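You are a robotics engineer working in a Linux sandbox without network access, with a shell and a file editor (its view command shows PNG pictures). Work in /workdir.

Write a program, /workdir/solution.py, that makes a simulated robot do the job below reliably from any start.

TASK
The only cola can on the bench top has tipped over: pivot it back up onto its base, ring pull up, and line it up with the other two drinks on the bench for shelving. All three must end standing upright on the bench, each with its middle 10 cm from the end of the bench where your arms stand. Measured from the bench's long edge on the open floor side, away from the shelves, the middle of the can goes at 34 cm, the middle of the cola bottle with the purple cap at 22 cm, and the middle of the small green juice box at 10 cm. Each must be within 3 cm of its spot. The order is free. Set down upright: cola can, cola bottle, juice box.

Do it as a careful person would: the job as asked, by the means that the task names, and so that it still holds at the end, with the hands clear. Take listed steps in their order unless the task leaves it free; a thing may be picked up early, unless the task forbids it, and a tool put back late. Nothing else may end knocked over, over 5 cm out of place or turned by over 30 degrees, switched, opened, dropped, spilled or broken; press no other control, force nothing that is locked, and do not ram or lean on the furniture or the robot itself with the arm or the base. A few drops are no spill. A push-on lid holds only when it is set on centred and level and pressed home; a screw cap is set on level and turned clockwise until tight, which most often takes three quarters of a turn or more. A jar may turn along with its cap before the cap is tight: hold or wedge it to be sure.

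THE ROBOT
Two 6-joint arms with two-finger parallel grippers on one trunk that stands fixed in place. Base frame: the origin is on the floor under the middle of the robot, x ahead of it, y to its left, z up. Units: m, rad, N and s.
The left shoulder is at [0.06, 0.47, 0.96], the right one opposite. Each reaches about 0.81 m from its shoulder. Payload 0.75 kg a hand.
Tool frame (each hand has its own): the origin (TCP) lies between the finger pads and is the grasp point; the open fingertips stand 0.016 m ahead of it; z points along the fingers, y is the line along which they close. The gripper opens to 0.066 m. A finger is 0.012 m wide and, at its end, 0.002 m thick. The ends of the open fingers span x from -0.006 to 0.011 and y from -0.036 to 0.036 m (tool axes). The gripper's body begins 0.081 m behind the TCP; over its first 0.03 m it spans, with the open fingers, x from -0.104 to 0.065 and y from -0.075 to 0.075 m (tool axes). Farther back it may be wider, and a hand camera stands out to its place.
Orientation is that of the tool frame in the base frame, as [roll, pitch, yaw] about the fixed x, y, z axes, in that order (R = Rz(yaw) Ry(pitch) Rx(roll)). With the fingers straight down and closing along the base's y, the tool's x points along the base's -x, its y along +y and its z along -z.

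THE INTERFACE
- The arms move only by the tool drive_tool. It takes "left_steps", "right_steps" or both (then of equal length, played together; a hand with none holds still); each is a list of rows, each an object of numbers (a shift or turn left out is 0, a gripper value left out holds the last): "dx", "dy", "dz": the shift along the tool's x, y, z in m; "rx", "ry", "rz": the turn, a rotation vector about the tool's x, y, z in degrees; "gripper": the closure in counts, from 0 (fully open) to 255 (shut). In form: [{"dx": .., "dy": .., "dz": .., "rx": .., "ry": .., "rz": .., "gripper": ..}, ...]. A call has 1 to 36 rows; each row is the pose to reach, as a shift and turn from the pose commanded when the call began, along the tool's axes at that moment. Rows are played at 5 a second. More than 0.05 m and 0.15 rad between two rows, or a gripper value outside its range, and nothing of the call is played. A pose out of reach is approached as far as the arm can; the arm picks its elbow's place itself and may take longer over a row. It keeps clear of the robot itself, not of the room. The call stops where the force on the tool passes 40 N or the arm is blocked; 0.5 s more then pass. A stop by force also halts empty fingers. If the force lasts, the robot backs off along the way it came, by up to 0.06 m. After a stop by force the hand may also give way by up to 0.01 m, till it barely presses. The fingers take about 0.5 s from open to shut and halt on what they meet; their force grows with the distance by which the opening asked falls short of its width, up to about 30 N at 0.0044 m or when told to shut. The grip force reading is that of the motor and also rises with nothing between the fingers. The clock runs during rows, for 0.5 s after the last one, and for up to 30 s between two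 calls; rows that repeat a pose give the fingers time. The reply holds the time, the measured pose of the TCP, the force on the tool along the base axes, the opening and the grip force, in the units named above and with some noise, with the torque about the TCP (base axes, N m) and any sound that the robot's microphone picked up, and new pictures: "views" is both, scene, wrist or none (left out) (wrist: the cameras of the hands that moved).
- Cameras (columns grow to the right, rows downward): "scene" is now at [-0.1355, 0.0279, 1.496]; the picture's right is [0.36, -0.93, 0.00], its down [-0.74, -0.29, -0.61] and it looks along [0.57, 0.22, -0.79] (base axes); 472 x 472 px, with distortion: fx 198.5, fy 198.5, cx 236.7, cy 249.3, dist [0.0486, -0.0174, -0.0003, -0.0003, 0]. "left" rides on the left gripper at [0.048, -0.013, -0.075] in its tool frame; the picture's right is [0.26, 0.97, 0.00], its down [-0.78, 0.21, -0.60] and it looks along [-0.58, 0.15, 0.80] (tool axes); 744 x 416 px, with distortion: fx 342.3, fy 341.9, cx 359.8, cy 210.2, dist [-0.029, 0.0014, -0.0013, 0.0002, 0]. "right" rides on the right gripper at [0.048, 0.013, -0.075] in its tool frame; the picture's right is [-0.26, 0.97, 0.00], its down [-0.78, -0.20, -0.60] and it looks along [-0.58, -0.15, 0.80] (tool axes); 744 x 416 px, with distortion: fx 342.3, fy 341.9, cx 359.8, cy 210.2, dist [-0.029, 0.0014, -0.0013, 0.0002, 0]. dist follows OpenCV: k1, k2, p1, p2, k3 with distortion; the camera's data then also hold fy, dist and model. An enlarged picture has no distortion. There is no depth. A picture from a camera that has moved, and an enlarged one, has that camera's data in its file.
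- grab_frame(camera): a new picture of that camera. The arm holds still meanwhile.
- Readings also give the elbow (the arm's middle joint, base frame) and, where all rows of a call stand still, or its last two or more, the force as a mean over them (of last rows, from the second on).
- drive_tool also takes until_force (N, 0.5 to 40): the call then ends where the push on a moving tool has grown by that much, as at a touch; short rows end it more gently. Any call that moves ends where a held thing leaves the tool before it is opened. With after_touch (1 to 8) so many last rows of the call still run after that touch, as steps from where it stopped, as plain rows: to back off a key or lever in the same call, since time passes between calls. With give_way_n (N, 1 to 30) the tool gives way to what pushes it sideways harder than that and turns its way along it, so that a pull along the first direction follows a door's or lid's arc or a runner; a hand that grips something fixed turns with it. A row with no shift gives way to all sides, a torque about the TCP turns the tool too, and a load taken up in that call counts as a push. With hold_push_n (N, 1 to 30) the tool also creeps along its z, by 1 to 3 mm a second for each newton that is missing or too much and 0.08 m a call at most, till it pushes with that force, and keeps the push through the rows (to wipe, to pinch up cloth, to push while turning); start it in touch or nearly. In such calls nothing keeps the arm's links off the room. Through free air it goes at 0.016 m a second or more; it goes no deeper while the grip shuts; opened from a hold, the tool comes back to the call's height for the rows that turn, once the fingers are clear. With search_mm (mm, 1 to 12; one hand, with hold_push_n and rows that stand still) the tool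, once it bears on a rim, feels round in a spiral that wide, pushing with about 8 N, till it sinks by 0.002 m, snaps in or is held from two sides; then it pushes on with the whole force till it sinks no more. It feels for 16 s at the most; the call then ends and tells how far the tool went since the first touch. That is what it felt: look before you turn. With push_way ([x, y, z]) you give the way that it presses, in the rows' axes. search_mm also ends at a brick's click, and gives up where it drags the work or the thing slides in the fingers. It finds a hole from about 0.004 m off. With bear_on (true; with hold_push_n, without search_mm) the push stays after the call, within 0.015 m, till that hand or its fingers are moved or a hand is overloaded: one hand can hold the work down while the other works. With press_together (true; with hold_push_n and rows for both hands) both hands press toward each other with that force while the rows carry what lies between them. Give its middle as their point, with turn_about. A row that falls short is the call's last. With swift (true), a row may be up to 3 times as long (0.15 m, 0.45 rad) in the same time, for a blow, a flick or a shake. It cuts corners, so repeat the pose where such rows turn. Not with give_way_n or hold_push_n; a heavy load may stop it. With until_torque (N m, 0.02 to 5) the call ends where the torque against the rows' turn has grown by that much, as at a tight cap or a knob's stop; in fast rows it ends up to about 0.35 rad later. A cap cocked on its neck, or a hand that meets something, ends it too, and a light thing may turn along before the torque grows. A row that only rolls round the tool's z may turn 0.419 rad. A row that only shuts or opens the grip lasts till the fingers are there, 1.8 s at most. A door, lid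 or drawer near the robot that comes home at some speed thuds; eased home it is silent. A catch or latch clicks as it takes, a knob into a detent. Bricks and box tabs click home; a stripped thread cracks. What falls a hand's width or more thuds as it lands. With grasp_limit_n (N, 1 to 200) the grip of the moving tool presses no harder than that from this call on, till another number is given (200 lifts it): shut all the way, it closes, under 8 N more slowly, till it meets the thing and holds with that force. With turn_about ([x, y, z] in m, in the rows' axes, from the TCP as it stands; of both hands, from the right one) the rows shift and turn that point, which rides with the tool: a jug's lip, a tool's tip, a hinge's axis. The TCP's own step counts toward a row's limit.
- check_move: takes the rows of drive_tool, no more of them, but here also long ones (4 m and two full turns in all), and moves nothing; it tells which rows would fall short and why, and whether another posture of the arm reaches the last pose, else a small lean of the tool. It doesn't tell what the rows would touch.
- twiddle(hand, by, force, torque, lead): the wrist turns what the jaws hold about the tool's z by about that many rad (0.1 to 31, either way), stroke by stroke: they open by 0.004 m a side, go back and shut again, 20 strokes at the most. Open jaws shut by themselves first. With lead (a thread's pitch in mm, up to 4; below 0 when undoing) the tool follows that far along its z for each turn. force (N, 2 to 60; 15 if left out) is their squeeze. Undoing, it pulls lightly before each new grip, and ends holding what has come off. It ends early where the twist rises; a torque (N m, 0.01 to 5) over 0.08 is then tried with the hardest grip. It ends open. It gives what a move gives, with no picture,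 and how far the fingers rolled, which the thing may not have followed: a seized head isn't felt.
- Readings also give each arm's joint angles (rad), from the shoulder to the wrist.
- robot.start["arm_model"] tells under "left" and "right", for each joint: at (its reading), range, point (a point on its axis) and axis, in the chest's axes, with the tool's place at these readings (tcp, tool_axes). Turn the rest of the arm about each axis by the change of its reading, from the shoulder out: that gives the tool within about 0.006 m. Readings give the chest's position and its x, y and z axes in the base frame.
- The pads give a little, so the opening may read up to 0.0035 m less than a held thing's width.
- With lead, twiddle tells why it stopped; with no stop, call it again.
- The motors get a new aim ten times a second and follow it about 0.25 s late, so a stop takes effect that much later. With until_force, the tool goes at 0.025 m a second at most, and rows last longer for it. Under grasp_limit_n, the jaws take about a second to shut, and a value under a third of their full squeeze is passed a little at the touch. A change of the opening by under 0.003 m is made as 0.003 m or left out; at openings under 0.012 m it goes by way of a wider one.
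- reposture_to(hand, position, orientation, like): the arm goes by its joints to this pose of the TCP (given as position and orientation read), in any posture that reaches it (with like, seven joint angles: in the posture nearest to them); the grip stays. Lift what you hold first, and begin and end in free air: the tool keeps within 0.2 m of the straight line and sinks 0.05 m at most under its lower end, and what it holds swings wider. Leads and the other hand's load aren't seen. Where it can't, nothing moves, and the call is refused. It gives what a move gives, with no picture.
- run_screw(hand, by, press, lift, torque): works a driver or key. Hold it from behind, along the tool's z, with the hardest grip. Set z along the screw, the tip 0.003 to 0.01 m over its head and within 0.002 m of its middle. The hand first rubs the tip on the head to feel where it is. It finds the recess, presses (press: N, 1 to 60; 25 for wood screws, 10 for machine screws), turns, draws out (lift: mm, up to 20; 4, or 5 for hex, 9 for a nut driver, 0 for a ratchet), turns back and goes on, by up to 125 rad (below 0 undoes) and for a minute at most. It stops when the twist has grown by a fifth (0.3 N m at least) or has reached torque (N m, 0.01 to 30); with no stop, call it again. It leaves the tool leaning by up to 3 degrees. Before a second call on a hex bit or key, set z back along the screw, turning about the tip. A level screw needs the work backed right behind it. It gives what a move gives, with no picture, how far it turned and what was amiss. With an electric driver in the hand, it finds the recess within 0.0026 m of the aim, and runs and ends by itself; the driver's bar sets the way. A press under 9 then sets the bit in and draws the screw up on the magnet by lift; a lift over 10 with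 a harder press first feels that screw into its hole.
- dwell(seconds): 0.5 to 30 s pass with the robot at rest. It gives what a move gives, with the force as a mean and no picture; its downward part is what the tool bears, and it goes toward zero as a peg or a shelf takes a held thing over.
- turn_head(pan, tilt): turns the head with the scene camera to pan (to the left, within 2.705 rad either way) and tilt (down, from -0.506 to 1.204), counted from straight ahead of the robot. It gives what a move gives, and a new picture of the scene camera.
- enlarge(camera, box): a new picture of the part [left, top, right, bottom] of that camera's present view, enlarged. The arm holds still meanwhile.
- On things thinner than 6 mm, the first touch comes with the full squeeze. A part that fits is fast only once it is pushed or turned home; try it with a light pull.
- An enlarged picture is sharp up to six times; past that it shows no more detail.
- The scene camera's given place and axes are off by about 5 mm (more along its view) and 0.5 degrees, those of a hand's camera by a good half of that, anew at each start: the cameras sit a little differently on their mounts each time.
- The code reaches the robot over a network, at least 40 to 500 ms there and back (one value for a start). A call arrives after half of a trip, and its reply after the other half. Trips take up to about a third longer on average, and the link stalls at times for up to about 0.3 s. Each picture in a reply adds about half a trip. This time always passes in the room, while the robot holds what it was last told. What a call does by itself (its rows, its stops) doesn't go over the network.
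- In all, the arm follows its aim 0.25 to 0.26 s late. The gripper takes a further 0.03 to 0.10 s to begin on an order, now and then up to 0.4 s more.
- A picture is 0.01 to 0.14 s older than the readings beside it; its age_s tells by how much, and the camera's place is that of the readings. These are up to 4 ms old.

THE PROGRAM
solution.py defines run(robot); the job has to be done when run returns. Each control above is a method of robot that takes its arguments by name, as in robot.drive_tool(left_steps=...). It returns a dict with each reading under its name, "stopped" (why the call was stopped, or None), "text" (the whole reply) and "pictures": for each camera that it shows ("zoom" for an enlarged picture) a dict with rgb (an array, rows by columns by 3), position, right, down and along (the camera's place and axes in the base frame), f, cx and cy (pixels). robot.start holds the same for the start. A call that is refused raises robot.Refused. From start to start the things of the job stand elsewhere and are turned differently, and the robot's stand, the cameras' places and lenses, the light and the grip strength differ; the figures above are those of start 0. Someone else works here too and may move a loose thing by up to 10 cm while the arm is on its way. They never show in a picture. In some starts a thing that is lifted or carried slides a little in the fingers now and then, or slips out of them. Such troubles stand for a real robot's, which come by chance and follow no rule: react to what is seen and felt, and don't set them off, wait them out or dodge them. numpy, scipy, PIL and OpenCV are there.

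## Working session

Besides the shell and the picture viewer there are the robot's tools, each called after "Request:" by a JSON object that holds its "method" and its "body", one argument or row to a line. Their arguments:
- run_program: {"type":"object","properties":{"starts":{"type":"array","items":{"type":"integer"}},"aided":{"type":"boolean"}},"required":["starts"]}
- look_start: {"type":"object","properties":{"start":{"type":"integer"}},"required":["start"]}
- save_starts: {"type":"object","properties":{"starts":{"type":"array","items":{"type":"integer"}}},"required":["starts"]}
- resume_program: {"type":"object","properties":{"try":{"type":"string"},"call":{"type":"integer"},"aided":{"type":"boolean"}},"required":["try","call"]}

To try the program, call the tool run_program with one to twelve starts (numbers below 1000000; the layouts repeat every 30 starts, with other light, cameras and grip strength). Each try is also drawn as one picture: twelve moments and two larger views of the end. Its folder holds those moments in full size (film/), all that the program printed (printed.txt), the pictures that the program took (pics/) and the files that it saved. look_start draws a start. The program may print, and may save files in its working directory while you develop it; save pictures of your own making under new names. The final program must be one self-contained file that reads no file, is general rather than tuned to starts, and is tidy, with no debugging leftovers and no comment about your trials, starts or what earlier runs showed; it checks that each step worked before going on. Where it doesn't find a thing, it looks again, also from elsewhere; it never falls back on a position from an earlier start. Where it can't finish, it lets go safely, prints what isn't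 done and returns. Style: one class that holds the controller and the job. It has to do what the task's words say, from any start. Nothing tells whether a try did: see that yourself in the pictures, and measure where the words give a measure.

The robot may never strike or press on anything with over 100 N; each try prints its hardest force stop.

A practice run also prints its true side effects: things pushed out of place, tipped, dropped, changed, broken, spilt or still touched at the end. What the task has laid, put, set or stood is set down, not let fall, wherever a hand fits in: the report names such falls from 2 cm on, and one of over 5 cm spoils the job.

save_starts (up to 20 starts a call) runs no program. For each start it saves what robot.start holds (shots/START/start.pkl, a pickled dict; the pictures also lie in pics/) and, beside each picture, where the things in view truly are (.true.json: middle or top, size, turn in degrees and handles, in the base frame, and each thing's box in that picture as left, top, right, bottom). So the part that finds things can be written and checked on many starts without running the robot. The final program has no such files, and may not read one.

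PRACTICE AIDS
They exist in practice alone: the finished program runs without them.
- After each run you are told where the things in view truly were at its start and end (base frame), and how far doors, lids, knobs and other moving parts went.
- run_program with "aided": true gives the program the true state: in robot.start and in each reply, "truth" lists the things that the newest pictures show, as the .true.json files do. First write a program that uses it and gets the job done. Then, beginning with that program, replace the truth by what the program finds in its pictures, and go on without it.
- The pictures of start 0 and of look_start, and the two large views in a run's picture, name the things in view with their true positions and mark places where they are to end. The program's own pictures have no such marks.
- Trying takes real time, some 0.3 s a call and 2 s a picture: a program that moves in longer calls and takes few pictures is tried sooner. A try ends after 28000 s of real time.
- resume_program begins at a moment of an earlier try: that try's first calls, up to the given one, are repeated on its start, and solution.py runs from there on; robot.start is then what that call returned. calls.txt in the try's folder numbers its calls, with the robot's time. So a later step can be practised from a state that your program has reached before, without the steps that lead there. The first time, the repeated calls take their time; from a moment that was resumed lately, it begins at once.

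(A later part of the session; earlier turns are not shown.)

Request:
{"method": "run_program", "body": {
  "starts": [41010,41011,41012,41013,41014,41015,41016,41017,41018,41019,41020,41021]
}}

```text
start 41010: the program ran to its end; ended at 212 s after 194 calls; force stops 0; side effects: none; picture: runs/026_start41010/film.png
truly, at the start (base frame, m): cola can middle [0.403, 0.364, 0.833], turned 45.0 degrees; restocking bench top [1.17, 0.245, 0.8], turned 90.0 degrees; cola bottle middle [0.607, 0.072, 0.913], turned -24.0 degrees; juice box middle [0.426, -0.087, 0.859], turned 35.0 degrees; lid middle [0.426, -0.087, 0.916], turned 35.0 degrees; bottle cap middle [0.607, 0.072, 1.021], turned -24.0 degrees
truly, at the end (base frame, m): cola can middle [0.391, 0.226, 0.858], turned 52.0 degrees; restocking bench top [1.17, 0.245, 0.8], turned 90.0 degrees; cola bottle middle [0.391, 0.097, 0.913], turned -22.0 degrees; juice box middle [0.396, -0.019, 0.859], turned 35.0 degrees; ring pull middle [0.392, 0.226, 0.914], turned to -0.0 degrees (shut 0.0, open 100.0); bottle cap middle [0.391, 0.097, 1.021], turned -22.0 degrees; lid middle [0.396, -0.019, 0.916], turned 35.0 degrees
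truly, parts that move: ring pull turns from 0 (shut) to 100 (open) degrees: -0 at the start, -0 to -0 on the way, -0 at the end; left bench drawer slides from 0 (shut) to 380 (open) mm: 0 at the start, 0 to 0 on the way, 0 at the end
Done: all three drinks stand on their spots.

start 41011: the program ran to its end; ended at 160 s after 166 calls; force stops 0; side effects: none; picture: runs/026_start41011/film.png
truly, at the start (base frame, m): cola can middle [0.453, 0.365, 0.833], turned 45.0 degrees; restocking bench top [1.22, 0.245, 0.8], turned 90.0 degrees; cola bottle middle [0.652, 0.137, 0.913], turned 96.0 degrees; juice box middle [0.539, -0.07, 0.859], turned -123.0 degrees; lid middle [0.539, -0.07, 0.916], turned -123.0 degrees; bottle cap middle [0.652, 0.137, 1.021], turned 96.0 degrees
truly, at the end (base frame, m): cola can middle [0.437, 0.22, 0.858], turned 46.0 degrees; restocking bench top [1.22, 0.245, 0.8], turned 90.0 degrees; cola bottle middle [0.444, 0.104, 0.913], turned 96.0 degrees; juice box middle [0.439, -0.018, 0.859], turned -124.0 degrees; ring pull middle [0.437, 0.219, 0.914], turned to -0.0 degrees (shut 0.0, open 100.0); bottle cap middle [0.444, 0.104, 1.021], turned 96.0 degrees; lid middle [0.439, -0.018, 0.916], turned -124.0 degrees
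truly, parts that move: ring pull turns from 0 (shut) to 100 (open) degrees: -0 at the start, -0 to -0 on the way, -0 at the end; left bench drawer slides from 0 (shut) to 380 (open) mm: 0 at the start, 0 to 0 on the way, 0 at the end
Done: all three drinks stand on their spots.

start 41012: the program ran to its end; ended at 231 s after 224 calls; force stops 0; side effects: none; picture: runs/026_start41012/film.png
truly, at the start (base frame, m): cola can middle [0.453, 0.364, 0.833], turned 45.0 degrees; restocking bench top [1.22, 0.245, 0.8], turned 90.0 degrees; cola bottle middle [0.678, 0.092, 0.913], turned -14.0 degrees; juice box middle [0.524, -0.081, 0.859], turned -30.0 degrees; lid middle [0.524, -0.081, 0.916], turned -30.0 degrees; bottle cap middle [0.678, 0.092, 1.021], turned -14.0 degrees
truly, at the end (base frame, m): cola can middle [0.446, 0.225, 0.858], turned 55.0 degrees; restocking bench top [1.22, 0.245, 0.8], turned 90.0 degrees; cola bottle middle [0.441, 0.101, 0.913], turned -16.0 degrees; juice box middle [0.445, -0.019, 0.859], turned -31.0 degrees; ring pull middle [0.447, 0.224, 0.914], turned to -0.0 degrees (shut 0.0, open 100.0); bottle cap middle [0.441, 0.101, 1.021], turned -16.0 degrees; lid middle [0.445, -0.019, 0.916], turned -31.0 degrees
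truly, parts that move: ring pull turns from 0 (shut) to 100 (open) degrees: -0 at the start, -0 to -0 on the way, -0 at the end; left bench drawer slides from 0 (shut) to 380 (open) mm: 0 at the start, 0 to 0 on the way, 0 at the end
Looking again, as the cola bottle has slid in the left hand
Done: all three drinks stand on their spots.

start 41013: the program ran to its end; ended at 161 s after 164 calls; force stops 0; side effects: none; picture: runs/026_start41013/film.png
truly, at the start (base frame, m): cola can middle [0.403, 0.364, 0.833], turned 45.0 degrees; restocking bench top [1.17, 0.245, 0.8], turned 90.0 degrees; cola bottle middle [0.564, 0.162, 0.913], turned -23.0 degrees; juice box middle [0.51, -0.034, 0.859], turned 131.0 degrees; lid middle [0.51, -0.034, 0.916], turned 131.0 degrees; bottle cap middle [0.564, 0.162, 1.021], turned -23.0 degrees; left bench drawer middle [0.632, 0.042, 0.681], slid to 0.0 (shut 0.0, open 0.38)
truly, at the end (base frame, m): cola can middle [0.392, 0.224, 0.858], turned 54.0 degrees; restocking bench top [1.17, 0.245, 0.8], turned 90.0 degrees; cola bottle middle [0.394, 0.112, 0.913], turned -24.0 degrees; juice box middle [0.395, -0.021, 0.859], turned 130.0 degrees; ring pull middle [0.393, 0.224, 0.914], turned to -0.0 degrees (shut 0.0, open 100.0); bottle cap middle [0.394, 0.112, 1.021], turned -24.0 degrees; lid middle [0.395, -0.021, 0.916], turned 130.0 degrees
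truly, parts that move: left bench drawer slides from 0 (shut) to 380 (open) mm: 0 at the start, 0 to 0 on the way, 0 at the end; ring pull turns from 0 (shut) to 100 (open) degrees: -0 at the start, -0 to -0 on the way, -0 at the end
Done: all three drinks stand on their spots.

start 41014: the program ran to its end; ended at 181 s after 168 calls; force stops 0; side effects: none; picture: runs/026_start41014/film.png
truly, at the start (base frame, m): cola can middle [0.403, 0.414, 0.833], turned 45.0 degrees; restocking bench top [1.17, 0.295, 0.8], turned 90.0 degrees; cola bottle middle [0.562, 0.21, 0.913], turned -1.0 degrees; juice box middle [0.527, -0.018, 0.859], turned -137.0 degrees; lid middle [0.527, -0.018, 0.916], turned -137.0 degrees; bottle cap middle [0.562, 0.21, 1.021], turned -1.0 degrees
truly, at the end (base frame, m): cola can middle [0.391, 0.272, 0.858], turned 51.0 degrees; restocking bench top [1.17, 0.295, 0.8], turned 90.0 degrees; cola bottle middle [0.397, 0.165, 0.913], turned 2.0 degrees; juice box middle [0.394, 0.035, 0.859], turned -137.0 degrees; ring pull middle [0.391, 0.271, 0.914], turned to -0.0 degrees (shut 0.0, open 100.0); bottle cap middle [0.397, 0.165, 1.021], turned 2.0 degrees; lid middle [0.394, 0.035, 0.916], turned -137.0 degrees
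truly, parts that move: ring pull turns from 0 (shut) to 100 (open) degrees: -0 at the start, -0 to -0 on the way, -0 at the end; left bench drawer slides from 0 (shut) to 380 (open) mm: 0 at the start, 0 to 0 on the way, 0 at the end
Done: all three drinks stand on their spots.

start 41015: the program ran to its end; ended at 244 s after 170 calls; force stops 0; side effects: none; picture: runs/026_start41015/film.png
truly, at the start (base frame, m): cola can middle [0.403, 0.364, 0.833], turned 45.0 degrees; restocking bench top [1.17, 0.245, 0.8], turned 90.0 degrees; cola bottle middle [0.594, 0.168, 0.913], turned -16.0 degrees; juice box middle [0.512, -0.038, 0.859], turned -170.0 degrees; lid middle [0.512, -0.038, 0.916], turned -170.0 degrees; bottle cap middle [0.594, 0.168, 1.021], turned -16.0 degrees
truly, at the end (base frame, m): cola can middle [0.393, 0.22, 0.858], turned 52.0 degrees; restocking bench top [1.17, 0.245, 0.8], turned 90.0 degrees; cola bottle middle [0.399, 0.092, 0.913], turned -15.0 degrees; juice box middle [0.393, -0.017, 0.859], turned -170.0 degrees; ring pull middle [0.394, 0.219, 0.914], turned to -0.0 degrees (shut 0.0, open 100.0); lid middle [0.393, -0.017, 0.916], turned -170.0 degrees; bottle cap middle [0.399, 0.092, 1.021], turned -15.0 degrees
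truly, parts that move: ring pull turns from 0 (shut) to 100 (open) degrees: -0 at the start, -0 to -0 on the way, -0 at the end; left bench drawer slides from 0 (shut) to 380 (open) mm: 0 at the start, 0 to 0 on the way, 0 at the end
Done: all three drinks stand on their spots.

start 41016: the program ran to its end; ended at 225 s after 201 calls; force stops 0; side effects: none; picture: runs/026_start41016/film.png
truly, at the start (base frame, m): cola can middle [0.403, 0.364, 0.833], turned 45.0 degrees; restocking bench top [1.17, 0.245, 0.8], turned 90.0 degrees; cola bottle middle [0.626, 0.099, 0.913], turned -88.0 degrees; juice box middle [0.464, -0.042, 0.859], turned 73.0 degrees; lid middle [0.464, -0.042, 0.916], turned 73.0 degrees; bottle cap middle [0.626, 0.099, 1.021], turned -88.0 degrees; left bench drawer middle [0.632, 0.041, 0.681], slid to 0.0 (shut 0.0, open 0.38)
truly, at the end (base frame, m): cola can middle [0.392, 0.224, 0.858], turned 49.0 degrees; restocking bench top [1.17, 0.245, 0.8], turned 90.0 degrees; cola bottle middle [0.387, 0.106, 0.913], turned -87.0 degrees; juice box middle [0.39, -0.016, 0.859], turned 73.0 degrees; ring pull middle [0.393, 0.223, 0.914], turned to -0.0 degrees (shut 0.0, open 100.0); bottle cap middle [0.387, 0.106, 1.021], turned -87.0 degrees; lid middle [0.39, -0.016, 0.916], turned 73.0 degrees
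truly, parts that move: left bench drawer slides from 0 (shut) to 380 (open) mm: 0 at the start, 0 to 0 on the way, 0 at the end; ring pull turns from 0 (shut) to 100 (open) degrees: -0 at the start, -0 to -0 on the way, -0 at the end
Looking again, as the juice box has slid in the right hand
Done: all three drinks stand on their spots.

start 41017: the program ran to its end; ended at 182 s after 171 calls; force stops 0; side effects: none; picture: runs/026_start41017/film.png
truly, at the start (base frame, m): cola can middle [0.453, 0.365, 0.833], turned 45.0 degrees; restocking bench top [1.22, 0.245, 0.8], turned 90.0 degrees; cola bottle middle [0.671, 0.068, 0.913], turned -67.0 degrees; juice box middle [0.605, -0.046, 0.859], turned -53.0 degrees; lid middle [0.605, -0.046, 0.916], turned -53.0 degrees; bottle cap middle [0.671, 0.068, 1.021], turned -67.0 degrees
truly, at the end (base frame, m): cola can middle [0.441, 0.215, 0.858], turned 51.0 degrees; restocking bench top [1.22, 0.245, 0.8], turned 90.0 degrees; cola bottle middle [0.44, 0.104, 0.913], turned -67.0 degrees; juice box middle [0.441, -0.021, 0.859], turned -53.0 degrees; ring pull middle [0.442, 0.215, 0.914], turned to -0.0 degrees (shut 0.0, open 100.0); bottle cap middle [0.44, 0.104, 1.021], turned -67.0 degrees; lid middle [0.441, -0.021, 0.916], turned -53.0 degrees
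truly, parts that move: ring pull turns from 0 (shut) to 100 (open) degrees: -0 at the start, -0 to -0 on the way, -0 at the end; left bench drawer slides from 0 (shut) to 380 (open) mm: 0 at the start, 0 to 0 on the way, 0 at the end
Done: all three drinks stand on their spots.

start 41018: the program ran to its end; ended at 265 s after 214 calls; force stops 0; side effects: none; picture: runs/026_start41018/film.png
truly, at the start (base frame, m): cola can middle [0.403, 0.314, 0.833], turned 45.0 degrees; restocking bench top [1.17, 0.195, 0.8], turned 90.0 degrees; cola bottle middle [0.581, 0.028, 0.913], turned -15.0 degrees; juice box middle [0.532, -0.102, 0.859], turned 133.0 degrees; lid middle [0.532, -0.102, 0.916], turned 133.0 degrees; bottle cap middle [0.581, 0.028, 1.021], turned -15.0 degrees
truly, at the end (base frame, m): cola can middle [0.392, 0.172, 0.858], turned 56.0 degrees; restocking bench top [1.17, 0.195, 0.8], turned 90.0 degrees; cola bottle middle [0.393, 0.05, 0.913], turned -19.0 degrees; juice box middle [0.392, -0.07, 0.859], turned 131.0 degrees; lid middle [0.392, -0.07, 0.916], turned 131.0 degrees; ring pull middle [0.393, 0.172, 0.914], turned to -0.0 degrees (shut 0.0, open 100.0); bottle cap middle [0.393, 0.05, 1.021], turned -19.0 degrees
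truly, parts that move: ring pull turns from 0 (shut) to 100 (open) degrees: -0 at the start, -0 to -0 on the way, -0 at the end; left bench drawer slides from 0 (shut) to 380 (open) mm: 0 at the start, 0 to 0 on the way, 0 at the end
Done: all three drinks stand on their spots.

start 41019: the program ran to its end; ended at 174 s after 157 calls; force stops 0; side effects: none; picture: runs/026_start41019/film.png
truly, at the start (base frame, m): cola can middle [0.403, 0.364, 0.833], turned 45.0 degrees; restocking bench top [1.17, 0.245, 0.8], turned 90.0 degrees; cola bottle middle [0.527, 0.188, 0.913], turned -32.0 degrees; juice box middle [0.474, -0.026, 0.859], turned 91.0 degrees; lid middle [0.474, -0.026, 0.916], turned 91.0 degrees; bottle cap middle [0.527, 0.188, 1.021], turned -32.0 degrees
truly, at the end (base frame, m): cola can middle [0.395, 0.227, 0.858], turned 52.0 degrees; restocking bench top [1.17, 0.245, 0.8], turned 90.0 degrees; cola bottle middle [0.393, 0.101, 0.913], turned -34.0 degrees; juice box middle [0.394, -0.014, 0.859], turned 87.0 degrees; ring pull middle [0.395, 0.226, 0.914], turned to -0.0 degrees (shut 0.0, open 100.0); bottle cap middle [0.393, 0.101, 1.021], turned -34.0 degrees; lid middle [0.394, -0.014, 0.916], turned 87.0 degrees
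truly, parts that move: ring pull turns from 0 (shut) to 100 (open) degrees: -0 at the start, -0 to -0 on the way, -0 at the end; left bench drawer slides from 0 (shut) to 380 (open) mm: 0 at the start, 0 to 0 on the way, 0 at the end
Done: all three drinks stand on their spots.

start 41020: the program ran to its end; ended at 241 s after 167 calls; force stops 0; side effects: none; picture: runs/026_start41020/film.png
truly, at the start (base frame, m): cola can middle [0.453, 0.414, 0.833], turned 45.0 degrees; restocking bench top [1.22, 0.295, 0.8], turned 90.0 degrees; cola bottle middle [0.585, 0.153, 0.913], turned -101.0 degrees; juice box middle [0.517, -0.03, 0.859], turned -138.0 degrees; lid middle [0.517, -0.03, 0.916], turned -138.0 degrees; bottle cap middle [0.585, 0.153, 1.021], turned -101.0 degrees
truly, at the end (base frame, m): cola can middle [0.441, 0.267, 0.858], turned 54.0 degrees; restocking bench top [1.22, 0.295, 0.8], turned 90.0 degrees; cola bottle middle [0.448, 0.148, 0.913], turned -101.0 degrees; juice box middle [0.442, 0.034, 0.859], turned -139.0 degrees; ring pull middle [0.441, 0.266, 0.914], turned to -0.0 degrees (shut 0.0, open 100.0); bottle cap middle [0.448, 0.148, 1.021], turned -101.0 degrees; lid middle [0.442, 0.034, 0.916], turned -139.0 degrees
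truly, parts that move: ring pull turns from 0 (shut) to 100 (open) degrees: -0 at the start, -0 to -0 on the way, -0 at the end; left bench drawer slides from 0 (shut) to 380 (open) mm: 0 at the start, 0 to 0 on the way, 0 at the end
Done: all three drinks stand on their spots.

start 41021: the program ran to its end; ended at 194 s after 161 calls; force stops 0; side effects: none; picture: runs/026_start41021/film.png
truly, at the start (base frame, m): cola can middle [0.403, 0.364, 0.833], turned 45.0 degrees; restocking bench top [1.17, 0.245, 0.8], turned 90.0 degrees; cola bottle middle [0.576, 0.13, 0.913], turned -130.0 degrees; juice box middle [0.477, 0.033, 0.859], turned 113.0 degrees; lid middle [0.477, 0.033, 0.916], turned 113.0 degrees; bottle cap middle [0.576, 0.13, 1.021], turned -130.0 degrees
truly, at the end (base frame, m): cola can middle [0.393, 0.219, 0.858], turned 52.0 degrees; restocking bench top [1.17, 0.245, 0.8], turned 90.0 degrees; cola bottle middle [0.396, 0.101, 0.913], turned -130.0 degrees; juice box middle [0.389, -0.021, 0.859], turned 112.0 degrees; ring pull middle [0.393, 0.219, 0.914], turned to -0.0 degrees (shut 0.0, open 100.0); bottle cap middle [0.396, 0.101, 1.021], turned -130.0 degrees; lid middle [0.389, -0.021, 0.916], turned 112.0 degrees
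truly, parts that move: ring pull turns from 0 (shut) to 100 (open) degrees: -0 at the start, -0 to -0 on the way, -0 at the end; left bench drawer slides from 0 (shut) to 380 (open) mm: 0 at the start, 0 to 0 on the way, 0 at the end
Done: all three drinks stand on their spots.
```

Request:
{"method": "run_program", "body": {
  "starts": [41022,41023,41024,41025,41026,41027,41028,41029,41030]
}}

```text
start 41022: the program ran to its end; ended at 193 s after 170 calls; force stops 0; side effects: none; picture: runs/027_start41022/film.png
truly, at the start (base frame, m): cola can middle [0.403, 0.314, 0.833], turned 45.0 degrees; restocking bench top [1.17, 0.195, 0.8], turned 90.0 degrees; cola bottle middle [0.602, 0.062, 0.913], turned -60.0 degrees; juice box middle [0.552, -0.144, 0.859], turned 86.0 degrees; bottle cap middle [0.602, 0.062, 1.021], turned -60.0 degrees; lid middle [0.552, -0.144, 0.916], turned 86.0 degrees
truly, at the end (base frame, m): cola can middle [0.389, 0.171, 0.858], turned 52.0 degrees; restocking bench top [1.17, 0.195, 0.8], turned 90.0 degrees; cola bottle middle [0.39, 0.057, 0.913], turned -61.0 degrees; juice box middle [0.391, -0.066, 0.859], turned 86.0 degrees; lid middle [0.391, -0.066, 0.916], turned 86.0 degrees; ring pull middle [0.39, 0.171, 0.914], turned to -0.0 degrees (shut 0.0, open 100.0); bottle cap middle [0.39, 0.057, 1.021], turned -61.0 degrees
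truly, parts that move: ring pull turns from 0 (shut) to 100 (open) degrees: -0 at the start, -0 to -0 on the way, -0 at the end; left bench drawer slides from 0 (shut) to 380 (open) mm: 0 at the start, 0 to 0 on the way, 0 at the end
Done: all three drinks stand on their spots.

start 41023: the program ran to its end; ended at 256 s after 168 calls; force stops 0; side effects: none; picture: runs/027_start41023/film.png
truly, at the start (base frame, m): cola can middle [0.403, 0.364, 0.833], turned 45.0 degrees; restocking bench top [1.17, 0.245, 0.8], turned 90.0 degrees; cola bottle middle [0.549, 0.121, 0.913], turned 60.0 degrees; juice box middle [0.498, -0.095, 0.859], turned 104.0 degrees; lid middle [0.498, -0.095, 0.916], turned 104.0 degrees; bottle cap middle [0.549, 0.121, 1.021], turned 60.0 degrees
truly, at the end (base frame, m): cola can middle [0.392, 0.221, 0.858], turned 54.0 degrees; restocking bench top [1.17, 0.245, 0.8], turned 90.0 degrees; cola bottle middle [0.397, 0.101, 0.913], turned 60.0 degrees; juice box middle [0.39, -0.018, 0.859], turned 102.0 degrees; ring pull middle [0.393, 0.221, 0.914], turned to -0.0 degrees (shut 0.0, open 100.0); bottle cap middle [0.397, 0.101, 1.021], turned 60.0 degrees; lid middle [0.39, -0.018, 0.916], turned 102.0 degrees
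truly, parts that move: ring pull turns from 0 (shut) to 100 (open) degrees: -0 at the start, -0 to -0 on the way, -0 at the end; left bench drawer slides from 0 (shut) to 380 (open) mm: 0 at the start, 0 to 0 on the way, 0 at the end
Done: all three drinks stand on their spots.

start 41024: the program ran to its end; ended at 253 s after 203 calls; force stops 0; side effects: none; picture: runs/027_start41024/film.png
truly, at the start (base frame, m): cola can middle [0.403, 0.364, 0.833], turned 45.0 degrees; restocking bench top [1.17, 0.245, 0.8], turned 90.0 degrees; cola bottle middle [0.638, 0.1, 0.913], turned -161.0 degrees; juice box middle [0.562, -0.064, 0.859], turned -77.0 degrees; lid middle [0.562, -0.064, 0.916], turned -77.0 degrees; bottle cap middle [0.638, 0.1, 1.021], turned -161.0 degrees
truly, at the end (base frame, m): cola can middle [0.382, 0.217, 0.858], turned 54.0 degrees; restocking bench top [1.17, 0.245, 0.8], turned 90.0 degrees; cola bottle middle [0.392, 0.099, 0.913], turned -160.0 degrees; juice box middle [0.394, -0.017, 0.859], turned -79.0 degrees; ring pull middle [0.383, 0.217, 0.914], turned to -0.0 degrees (shut 0.0, open 100.0); bottle cap middle [0.392, 0.099, 1.021], turned -160.0 degrees; lid middle [0.394, -0.017, 0.916], turned -79.0 degrees
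truly, parts that move: ring pull turns from 0 (shut) to 100 (open) degrees: -0 at the start, -0 to -0 on the way, -0 at the end; left bench drawer slides from 0 (shut) to 380 (open) mm: 0 at the start, 0 to 0 on the way, 0 at the end
Done: all three drinks stand on their spots.

start 41025: the program ran to its end; ended at 174 s after 169 calls; force stops 0; side effects: none; picture: runs/027_start41025/film.png
truly, at the start (base frame, m): cola can middle [0.403, 0.314, 0.833], turned 45.0 degrees; restocking bench top [1.17, 0.195, 0.8], turned 90.0 degrees; cola bottle middle [0.596, 0.015, 0.913], turned -139.0 degrees; juice box middle [0.51, -0.139, 0.859], turned -177.0 degrees; lid middle [0.51, -0.139, 0.916], turned -177.0 degrees; bottle cap middle [0.596, 0.015, 1.021], turned -139.0 degrees
truly, at the end (base frame, m): cola can middle [0.39, 0.168, 0.858], turned 51.0 degrees; restocking bench top [1.17, 0.195, 0.8], turned 90.0 degrees; cola bottle middle [0.401, 0.045, 0.913], turned -139.0 degrees; juice box middle [0.393, -0.07, 0.859], turned -177.0 degrees; lid middle [0.393, -0.07, 0.916], turned -177.0 degrees; ring pull middle [0.391, 0.167, 0.914], turned to -0.0 degrees (shut 0.0, open 100.0); bottle cap middle [0.401, 0.045, 1.021], turned -139.0 degrees
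truly, parts that move: ring pull turns from 0 (shut) to 100 (open) degrees: -0 at the start, -0 to -0 on the way, -0 at the end; left bench drawer slides from 0 (shut) to 380 (open) mm: 0 at the start, 0 to 0 on the way, 0 at the end
Done: all three drinks stand on their spots.

start 41026: the program ran to its end; ended at 256 s after 175 calls; force stops 0; side effects: none; picture: runs/027_start41026/film.png
truly, at the start (base frame, m): cola can middle [0.403, 0.414, 0.833], turned 45.0 degrees; restocking bench top [1.17, 0.295, 0.8], turned 90.0 degrees; cola bottle middle [0.585, 0.152, 0.913], turned 75.0 degrees; juice box middle [0.548, -0.044, 0.859], turned -90.0 degrees; lid middle [0.548, -0.044, 0.916], turned -90.0 degrees; bottle cap middle [0.585, 0.152, 1.021], turned 75.0 degrees
truly, at the end (base frame, m): cola can middle [0.388, 0.258, 0.858], turned 50.0 degrees; restocking bench top [1.17, 0.295, 0.8], turned 90.0 degrees; cola bottle middle [0.379, 0.142, 0.913], turned 75.0 degrees; juice box middle [0.389, 0.031, 0.859], turned -91.0 degrees; ring pull middle [0.389, 0.258, 0.914], turned to -0.0 degrees (shut 0.0, open 100.0); bottle cap middle [0.379, 0.142, 1.021], turned 75.0 degrees; lid middle [0.389, 0.031, 0.916], turned -91.0 degrees
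truly, parts that move: ring pull turns from 0 (shut) to 100 (open) degrees: -0 at the start, -0 to -0 on the way, -0 at the end; left bench drawer slides from 0 (shut) to 380 (open) mm: 0 at the start, 0 to 0 on the way, 0 at the end
Done: all three drinks stand on their spots.

start 41027: the program ran to its end; ended at 183 s after 169 calls; force stops 0; side effects: none; picture: runs/027_start41027/film.png
truly, at the start (base frame, m): cola can middle [0.403, 0.364, 0.833], turned 45.0 degrees; restocking bench top [1.17, 0.245, 0.8], turned 90.0 degrees; cola bottle middle [0.63, 0.179, 0.913], turned -127.0 degrees; juice box middle [0.468, 0.015, 0.859], turned -36.0 degrees; lid middle [0.468, 0.015, 0.916], turned -36.0 degrees; ring pull middle [0.363, 0.405, 0.834], turned to -0.0 degrees (shut 0.0, open 100.0); bottle cap middle [0.63, 0.179, 1.021], turned -127.0 degrees
truly, at the end (base frame, m): cola can middle [0.39, 0.218, 0.858], turned 52.0 degrees; restocking bench top [1.17, 0.245, 0.8], turned 90.0 degrees; cola bottle middle [0.39, 0.093, 0.913], turned -128.0 degrees; juice box middle [0.394, -0.019, 0.859], turned -33.0 degrees; ring pull middle [0.391, 0.218, 0.914], turned to -0.0 degrees (shut 0.0, open 100.0); bottle cap middle [0.39, 0.093, 1.021], turned -128.0 degrees; lid middle [0.394, -0.019, 0.916], turned -33.0 degrees
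truly, parts that move: ring pull turns from 0 (shut) to 100 (open) degrees: -0 at the start, -0 to -0 on the way, -0 at the end; left bench drawer slides from 0 (shut) to 380 (open) mm: 0 at the start, 0 to 0 on the way, 0 at the end
Done: all three drinks stand on their spots.

start 41028: the program ran to its end; ended at 189 s after 167 calls; force stops 0; side effects: none; picture: runs/027_start41028/film.png
truly, at the start (base frame, m): cola can middle [0.403, 0.364, 0.833], turned 45.0 degrees; restocking bench top [1.17, 0.245, 0.8], turned 90.0 degrees; cola bottle middle [0.563, 0.147, 0.913], turned -54.0 degrees; juice box middle [0.495, -0.067, 0.859], turned 80.0 degrees; lid middle [0.495, -0.067, 0.916], turned 80.0 degrees; bottle cap middle [0.563, 0.147, 1.021], turned -54.0 degrees
truly, at the end (base frame, m): cola can middle [0.393, 0.221, 0.858], turned 54.0 degrees; restocking bench top [1.17, 0.245, 0.8], turned 90.0 degrees; cola bottle middle [0.398, 0.103, 0.913], turned -53.0 degrees; juice box middle [0.39, -0.016, 0.859], turned 80.0 degrees; ring pull middle [0.393, 0.22, 0.914], turned to -0.0 degrees (shut 0.0, open 100.0); bottle cap middle [0.398, 0.103, 1.021], turned -53.0 degrees; lid middle [0.39, -0.016, 0.916], turned 80.0 degrees
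truly, parts that move: ring pull turns from 0 (shut) to 100 (open) degrees: -0 at the start, -0 to -0 on the way, -0 at the end; left bench drawer slides from 0 (shut) to 380 (open) mm: 0 at the start, 0 to 0 on the way, 0 at the end
Done: all three drinks stand on their spots.

start 41029: the program ran to its end; ended at 197 s after 178 calls; force stops 0; side effects: none; picture: runs/027_start41029/film.png
truly, at the start (base frame, m): cola can middle [0.403, 0.314, 0.833], turned 45.0 degrees; restocking bench top [1.17, 0.195, 0.8], turned 90.0 degrees; cola bottle middle [0.636, 0.039, 0.913], turned -66.0 degrees; juice box middle [0.544, -0.097, 0.859], turned -33.0 degrees; lid middle [0.544, -0.097, 0.916], turned -33.0 degrees; bottle cap middle [0.636, 0.039, 1.021], turned -66.0 degrees
truly, at the end (base frame, m): cola can middle [0.393, 0.165, 0.858], turned 56.0 degrees; restocking bench top [1.17, 0.195, 0.8], turned 90.0 degrees; cola bottle middle [0.395, 0.048, 0.913], turned -66.0 degrees; juice box middle [0.387, -0.07, 0.859], turned -34.0 degrees; lid middle [0.387, -0.07, 0.916], turned -34.0 degrees; ring pull middle [0.394, 0.165, 0.914], turned to -0.0 degrees (shut 0.0, open 100.0); bottle cap middle [0.395, 0.048, 1.021], turned -66.0 degrees
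truly, parts that move: ring pull turns from 0 (shut) to 100 (open) degrees: -0 at the start, -0 to -0 on the way, -0 at the end; left bench drawer slides from 0 (shut) to 380 (open) mm: 0 at the start, 0 to 0 on the way, 0 at the end
Done: all three drinks stand on their spots.

start 41030: the program ran to its end; ended at 185 s after 168 calls; force stops 0; side effects: none; picture: runs/027_start41030/film.png
truly, at the start (base frame, m): cola can middle [0.403, 0.364, 0.833], turned 45.0 degrees; restocking bench top [1.17, 0.245, 0.8], turned 90.0 degrees; cola bottle middle [0.583, 0.083, 0.913], turned -59.0 degrees; juice box middle [0.505, -0.059, 0.859], turned 53.0 degrees; lid middle [0.505, -0.059, 0.916], turned 53.0 degrees; bottle cap middle [0.583, 0.083, 1.021], turned -59.0 degrees
truly, at the end (base frame, m): cola can middle [0.39, 0.214, 0.858], turned 57.0 degrees; restocking bench top [1.17, 0.245, 0.8], turned 90.0 degrees; cola bottle middle [0.393, 0.101, 0.913], turned -59.0 degrees; juice box middle [0.384, -0.014, 0.859], turned 52.0 degrees; ring pull middle [0.39, 0.214, 0.914], turned to -0.0 degrees (shut 0.0, open 100.0); bottle cap middle [0.393, 0.101, 1.021], turned -59.0 degrees; lid middle [0.384, -0.014, 0.916], turned 52.0 degrees
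truly, parts that move: ring pull turns from 0 (shut) to 100 (open) degrees: -0 at the start, -0 to -0 on the way, -0 at the end; left bench drawer slides from 0 (shut) to 380 (open) mm: 0 at the start, 0 to 0 on the way, 0 at the end
Done: all three drinks stand on their spots.
```

Request:
{"method": "run_program", "body": {
  "starts": [41031,41032,41033,41034,41035,41036,41037,41038,41039]
}}

```text
start 41031: the program ran to its end; ended at 209 s after 191 calls; force stops 0; side effects: none; picture: runs/028_start41031/film.png
truly, at the start (base frame, m): cola can middle [0.403, 0.364, 0.833], turned 45.0 degrees; restocking bench top [1.17, 0.245, 0.8], turned 90.0 degrees; cola bottle middle [0.596, 0.171, 0.913], turned 124.0 degrees; juice box middle [0.504, -0.028, 0.859], turned 171.0 degrees; lid middle [0.504, -0.028, 0.916], turned 171.0 degrees; bottle cap middle [0.596, 0.171, 1.021], turned 124.0 degrees
truly, at the end (base frame, m): cola can middle [0.392, 0.224, 0.858], turned 53.0 degrees; restocking bench top [1.17, 0.245, 0.8], turned 90.0 degrees; cola bottle middle [0.4, 0.108, 0.913], turned 123.0 degrees; juice box middle [0.393, -0.017, 0.859], turned 169.0 degrees; ring pull middle [0.392, 0.223, 0.914], turned to -0.0 degrees (shut 0.0, open 100.0); bottle cap middle [0.4, 0.108, 1.021], turned 123.0 degrees; lid middle [0.393, -0.017, 0.916], turned 169.0 degrees
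truly, parts that move: ring pull turns from 0 (shut) to 100 (open) degrees: -0 at the start, -0 to -0 on the way, -0 at the end; left bench drawer slides from 0 (shut) to 380 (open) mm: 0 at the start, 0 to 0 on the way, 0 at the end
Looking again, as the juice box has slid in the right hand
Done: all three drinks stand on their spots.

start 41032: the program ran to its end; ended at 232 s after 208 calls; force stops 0; side effects: none; picture: runs/028_start41032/film.png
truly, at the start (base frame, m): cola can middle [0.453, 0.315, 0.833], turned 45.0 degrees; restocking bench top [1.22, 0.195, 0.8], turned 90.0 degrees; cola bottle middle [0.663, 0.094, 0.913], turned 179.0 degrees; juice box middle [0.517, -0.081, 0.859], turned 89.0 degrees; lid middle [0.517, -0.081, 0.916], turned 89.0 degrees; bottle cap middle [0.663, 0.094, 1.021], turned 179.0 degrees
truly, at the end (base frame, m): cola can middle [0.441, 0.166, 0.858], turned 56.0 degrees; restocking bench top [1.22, 0.195, 0.8], turned 90.0 degrees; cola bottle middle [0.44, 0.053, 0.913], turned 175.0 degrees; juice box middle [0.438, -0.07, 0.859], turned 89.0 degrees; lid middle [0.438, -0.07, 0.916], turned 89.0 degrees; ring pull middle [0.441, 0.166, 0.914], turned to -0.0 degrees (shut 0.0, open 100.0); bottle cap middle [0.44, 0.053, 1.021], turned 175.0 degrees
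truly, parts that move: ring pull turns from 0 (shut) to 100 (open) degrees: -0 at the start, -0 to -0 on the way, -0 at the end
Done: all three drinks stand on their spots.

start 41033: the program ran to its end; ended at 185 s after 195 calls; force stops 0; side effects: none; picture: runs/028_start41033/film.png
truly, at the start (base frame, m): cola can middle [0.403, 0.364, 0.833], turned 45.0 degrees; restocking bench top [1.17, 0.245, 0.8], turned 90.0 degrees; cola bottle middle [0.528, 0.163, 0.913], turned -172.0 degrees; juice box middle [0.486, -0.066, 0.859], turned 164.0 degrees; bottle cap middle [0.528, 0.163, 1.021], turned -172.0 degrees; lid middle [0.486, -0.066, 0.916], turned 164.0 degrees
truly, at the end (base frame, m): cola can middle [0.39, 0.217, 0.858], turned 50.0 degrees; restocking bench top [1.17, 0.245, 0.8], turned 90.0 degrees; cola bottle middle [0.395, 0.101, 0.913], turned -172.0 degrees; juice box middle [0.391, -0.02, 0.859], turned 164.0 degrees; ring pull middle [0.391, 0.216, 0.914], turned to -0.0 degrees (shut 0.0, open 100.0); bottle cap middle [0.395, 0.101, 1.021], turned -172.0 degrees; lid middle [0.391, -0.02, 0.916], turned 164.0 degrees
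truly, parts that move: ring pull turns from 0 (shut) to 100 (open) degrees: -0 at the start, -0 to -0 on the way, -0 at the end; left bench drawer slides from 0 (shut) to 380 (open) mm: 0 at the start, 0 to 0 on the way, 0 at the end
Done: all three drinks stand on their spots.

start 41034: the program ran to its end; ended at 208 s after 201 calls; force stops 0; side effects: none; picture: runs/028_start41034/film.png
truly, at the start (base frame, m): cola can middle [0.403, 0.414, 0.833], turned 45.0 degrees; restocking bench top [1.17, 0.295, 0.8], turned 90.0 degrees; cola bottle middle [0.616, 0.186, 0.913], turned 23.0 degrees; juice box middle [0.55, -0.046, 0.859], turned -129.0 degrees; lid middle [0.55, -0.046, 0.916], turned -129.0 degrees; bottle cap middle [0.616, 0.186, 1.021], turned 23.0 degrees
truly, at the end (base frame, m): cola can middle [0.392, 0.277, 0.858], turned 49.0 degrees; restocking bench top [1.17, 0.295, 0.8], turned 90.0 degrees; cola bottle middle [0.396, 0.146, 0.913], turned 23.0 degrees; juice box middle [0.392, 0.03, 0.859], turned -130.0 degrees; ring pull middle [0.392, 0.277, 0.914], turned to -0.0 degrees (shut 0.0, open 100.0); bottle cap middle [0.396, 0.146, 1.021], turned 23.0 degrees; lid middle [0.392, 0.03, 0.916], turned -130.0 degrees
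truly, parts that move: ring pull turns from 0 (shut) to 100 (open) degrees: -0 at the start, -0 to -0 on the way, -0 at the end; left bench drawer slides from 0 (shut) to 380 (open) mm: 0 at the start, 0 to 0 on the way, 0 at the end
Done: all three drinks stand on their spots.

start 41035: the program ran to its end; ended at 164 s after 173 calls; force stops 0; side effects: none; picture: runs/028_start41035/film.png
truly, at the start (base frame, m): cola can middle [0.403, 0.364, 0.833], turned 45.0 degrees; restocking bench top [1.17, 0.245, 0.8], turned 90.0 degrees; cola bottle middle [0.589, 0.102, 0.913], turned 11.0 degrees; juice box middle [0.482, -0.032, 0.859], turned -43.0 degrees; lid middle [0.482, -0.032, 0.916], turned -43.0 degrees; bottle cap middle [0.589, 0.102, 1.021], turned 11.0 degrees; left bench drawer middle [0.632, 0.042, 0.681], slid to 0.0 (shut 0.0, open 0.38)
truly, at the end (base frame, m): cola can middle [0.395, 0.225, 0.858], turned 58.0 degrees; restocking bench top [1.17, 0.245, 0.8], turned 90.0 degrees; cola bottle middle [0.403, 0.1, 0.913], turned 10.0 degrees; juice box middle [0.395, -0.018, 0.859], turned -44.0 degrees; ring pull middle [0.396, 0.225, 0.914], turned to -0.0 degrees (shut 0.0, open 100.0); bottle cap middle [0.403, 0.1, 1.021], turned 10.0 degrees; lid middle [0.395, -0.018, 0.916], turned -44.0 degrees
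truly, parts that move: left bench drawer slides from 0 (shut) to 380 (open) mm: 0 at the start, 0 to 0 on the way, 0 at the end; ring pull turns from 0 (shut) to 100 (open) degrees: -0 at the start, -0 to -0 on the way, -0 at the end
Done: all three drinks stand on their spots.

start 41036: the program ran to its end; ended at 211 s after 161 calls; force stops 0; side effects: none; picture: runs/028_start41036/film.png
truly, at the start (base frame, m): cola can middle [0.403, 0.364, 0.833], turned 45.0 degrees; restocking bench top [1.17, 0.245, 0.8], turned 90.0 degrees; cola bottle middle [0.605, 0.067, 0.913], turned 91.0 degrees; juice box middle [0.439, -0.08, 0.859], turned 93.0 degrees; lid middle [0.439, -0.08, 0.916], turned 93.0 degrees; bottle cap middle [0.605, 0.067, 1.021], turned 91.0 degrees
truly, at the end (base frame, m): cola can middle [0.386, 0.219, 0.858], turned 50.0 degrees; restocking bench top [1.17, 0.245, 0.8], turned 90.0 degrees; cola bottle middle [0.388, 0.106, 0.913], turned 94.0 degrees; juice box middle [0.392, -0.019, 0.859], turned 92.0 degrees; ring pull middle [0.387, 0.218, 0.914], turned to -0.0 degrees (shut 0.0, open 100.0); bottle cap middle [0.388, 0.106, 1.021], turned 94.0 degrees; lid middle [0.392, -0.019, 0.916], turned 92.0 degrees
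truly, parts that move: ring pull turns from 0 (shut) to 100 (open) degrees: -0 at the start, -0 to -0 on the way, -0 at the end; left bench drawer slides from 0 (shut) to 380 (open) mm: 0 at the start, 0 to 0 on the way, 0 at the end
Done: all three drinks stand on their spots.

start 41037: the program ran to its end; ended at 159 s after 163 calls; force stops 0; side effects: none; picture: runs/028_start41037/film.png
truly, at the start (base frame, m): cola can middle [0.403, 0.364, 0.833], turned 45.0 degrees; restocking bench top [1.17, 0.245, 0.8], turned 90.0 degrees; cola bottle middle [0.546, 0.084, 0.913], turned -23.0 degrees; juice box middle [0.45, -0.097, 0.859], turned 68.0 degrees; lid middle [0.45, -0.097, 0.916], turned 68.0 degrees; bottle cap middle [0.546, 0.084, 1.021], turned -23.0 degrees
truly, at the end (base frame, m): cola can middle [0.392, 0.21, 0.858], turned 60.0 degrees; restocking bench top [1.17, 0.245, 0.8], turned 90.0 degrees; cola bottle middle [0.392, 0.092, 0.913], turned -23.0 degrees; juice box middle [0.385, -0.018, 0.859], turned 68.0 degrees; ring pull middle [0.393, 0.21, 0.914], turned to -0.0 degrees (shut 0.0, open 100.0); lid middle [0.385, -0.018, 0.916], turned 68.0 degrees; bottle cap middle [0.392, 0.092, 1.021], turned -23.0 degrees
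truly, parts that move: ring pull turns from 0 (shut) to 100 (open) degrees: -0 at the start, -0 to -0 on the way, -0 at the end; left bench drawer slides from 0 (shut) to 380 (open) mm: 0 at the start, 0 to 0 on the way, 0 at the end
Done: all three drinks stand on their spots.

start 41038: the program ran to its end; ended at 175 s after 164 calls; force stops 0; side effects: none; picture: runs/028_start41038/film.png
truly, at the start (base frame, m): cola can middle [0.403, 0.314, 0.833], turned 45.0 degrees; restocking bench top [1.17, 0.195, 0.8], turned 90.0 degrees; cola bottle middle [0.56, 0.026, 0.913], turned 22.0 degrees; juice box middle [0.53, -0.129, 0.859], turned 31.0 degrees; lid middle [0.53, -0.129, 0.916], turned 31.0 degrees; bottle cap middle [0.56, 0.026, 1.021], turned 22.0 degrees
truly, at the end (base frame, m): cola can middle [0.388, 0.171, 0.858], turned 48.0 degrees; restocking bench top [1.17, 0.195, 0.8], turned 90.0 degrees; cola bottle middle [0.399, 0.058, 0.913], turned 22.0 degrees; juice box middle [0.395, -0.066, 0.859], turned 31.0 degrees; lid middle [0.395, -0.066, 0.916], turned 31.0 degrees; ring pull middle [0.389, 0.171, 0.914], turned to -0.0 degrees (shut 0.0, open 100.0); bottle cap middle [0.399, 0.058, 1.021], turned 22.0 degrees
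truly, parts that move: ring pull turns from 0 (shut) to 100 (open) degrees: -0 at the start, -0 to -0 on the way, -0 at the end; left bench drawer slides from 0 (shut) to 380 (open) mm: 0 at the start, 0 to 0 on the way, 0 at the end
Done: all three drinks stand on their spots.

start 41039: the program ran to its end; ended at 185 s after 190 calls; force stops 0; side effects: none; picture: runs/028_start41039/film.png
truly, at the start (base frame, m): cola can middle [0.403, 0.364, 0.833], turned 45.0 degrees; restocking bench top [1.17, 0.245, 0.8], turned 90.0 degrees; cola bottle middle [0.593, 0.106, 0.913], turned -92.0 degrees; juice box middle [0.472, -0.025, 0.859], turned -114.0 degrees; lid middle [0.472, -0.025, 0.916], turned -114.0 degrees; bottle cap middle [0.593, 0.106, 1.021], turned -92.0 degrees
truly, at the end (base frame, m): cola can middle [0.401, 0.226, 0.858], turned 58.0 degrees; restocking bench top [1.17, 0.245, 0.8], turned 90.0 degrees; cola bottle middle [0.396, 0.106, 0.913], turned -93.0 degrees; juice box middle [0.394, -0.016, 0.859], turned -118.0 degrees; ring pull middle [0.402, 0.226, 0.914], turned to -0.0 degrees (shut 0.0, open 100.0); bottle cap middle [0.396, 0.106, 1.021], turned -93.0 degrees; lid middle [0.394, -0.016, 0.916], turned -118.0 degrees
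truly, parts that move: ring pull turns from 0 (shut) to 100 (open) degrees: -0 at the start, -0 to -0 on the way, -0 at the end; left bench drawer slides from 0 (shut) to 380 (open) mm: 0 at the start, 0 to 0 on the way, 0 at the end
Done: all three drinks stand on their spots.
```

```bash
cd /workdir && cmp solution.py runs/028_start41039/solution.py && cmp solution.py runs/026_start41010/solution.py && echo same; cat runs/02[678]_*/printed.txt | sort | uniq -c; grep -il "thud\|left the tool\|blocked" runs/02[678]_*/calls.txt; head -3 runs/028_start41039/calls.txt | cut -c1-200; grep -n -i "trial\|debug\|start [0-9]\|pickle\|truth" solution.py; grep -c "^class " solution.py
```

```text
same
     30 Done: all three drinks stand on their spots.
      1 Looking again, as the cola bottle has slid in the left hand
      2 Looking again, as the juice box has slid in the right hand
1 3.4 s drive_tool
2 7.4 s drive_tool
3 8.5 s turn_head
1
```

View /workdir/runs/028_start41039/film.png

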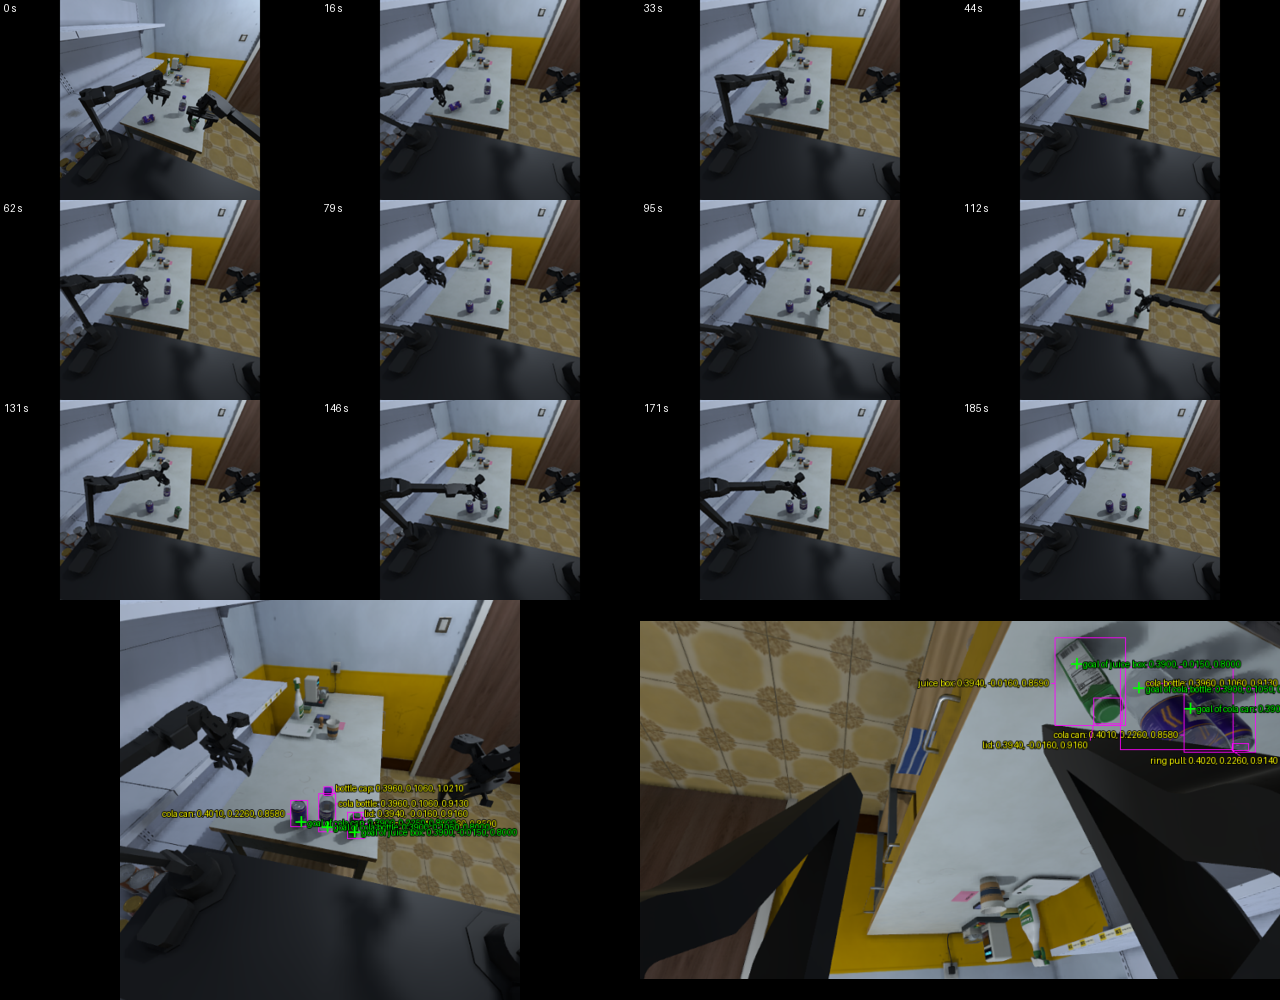

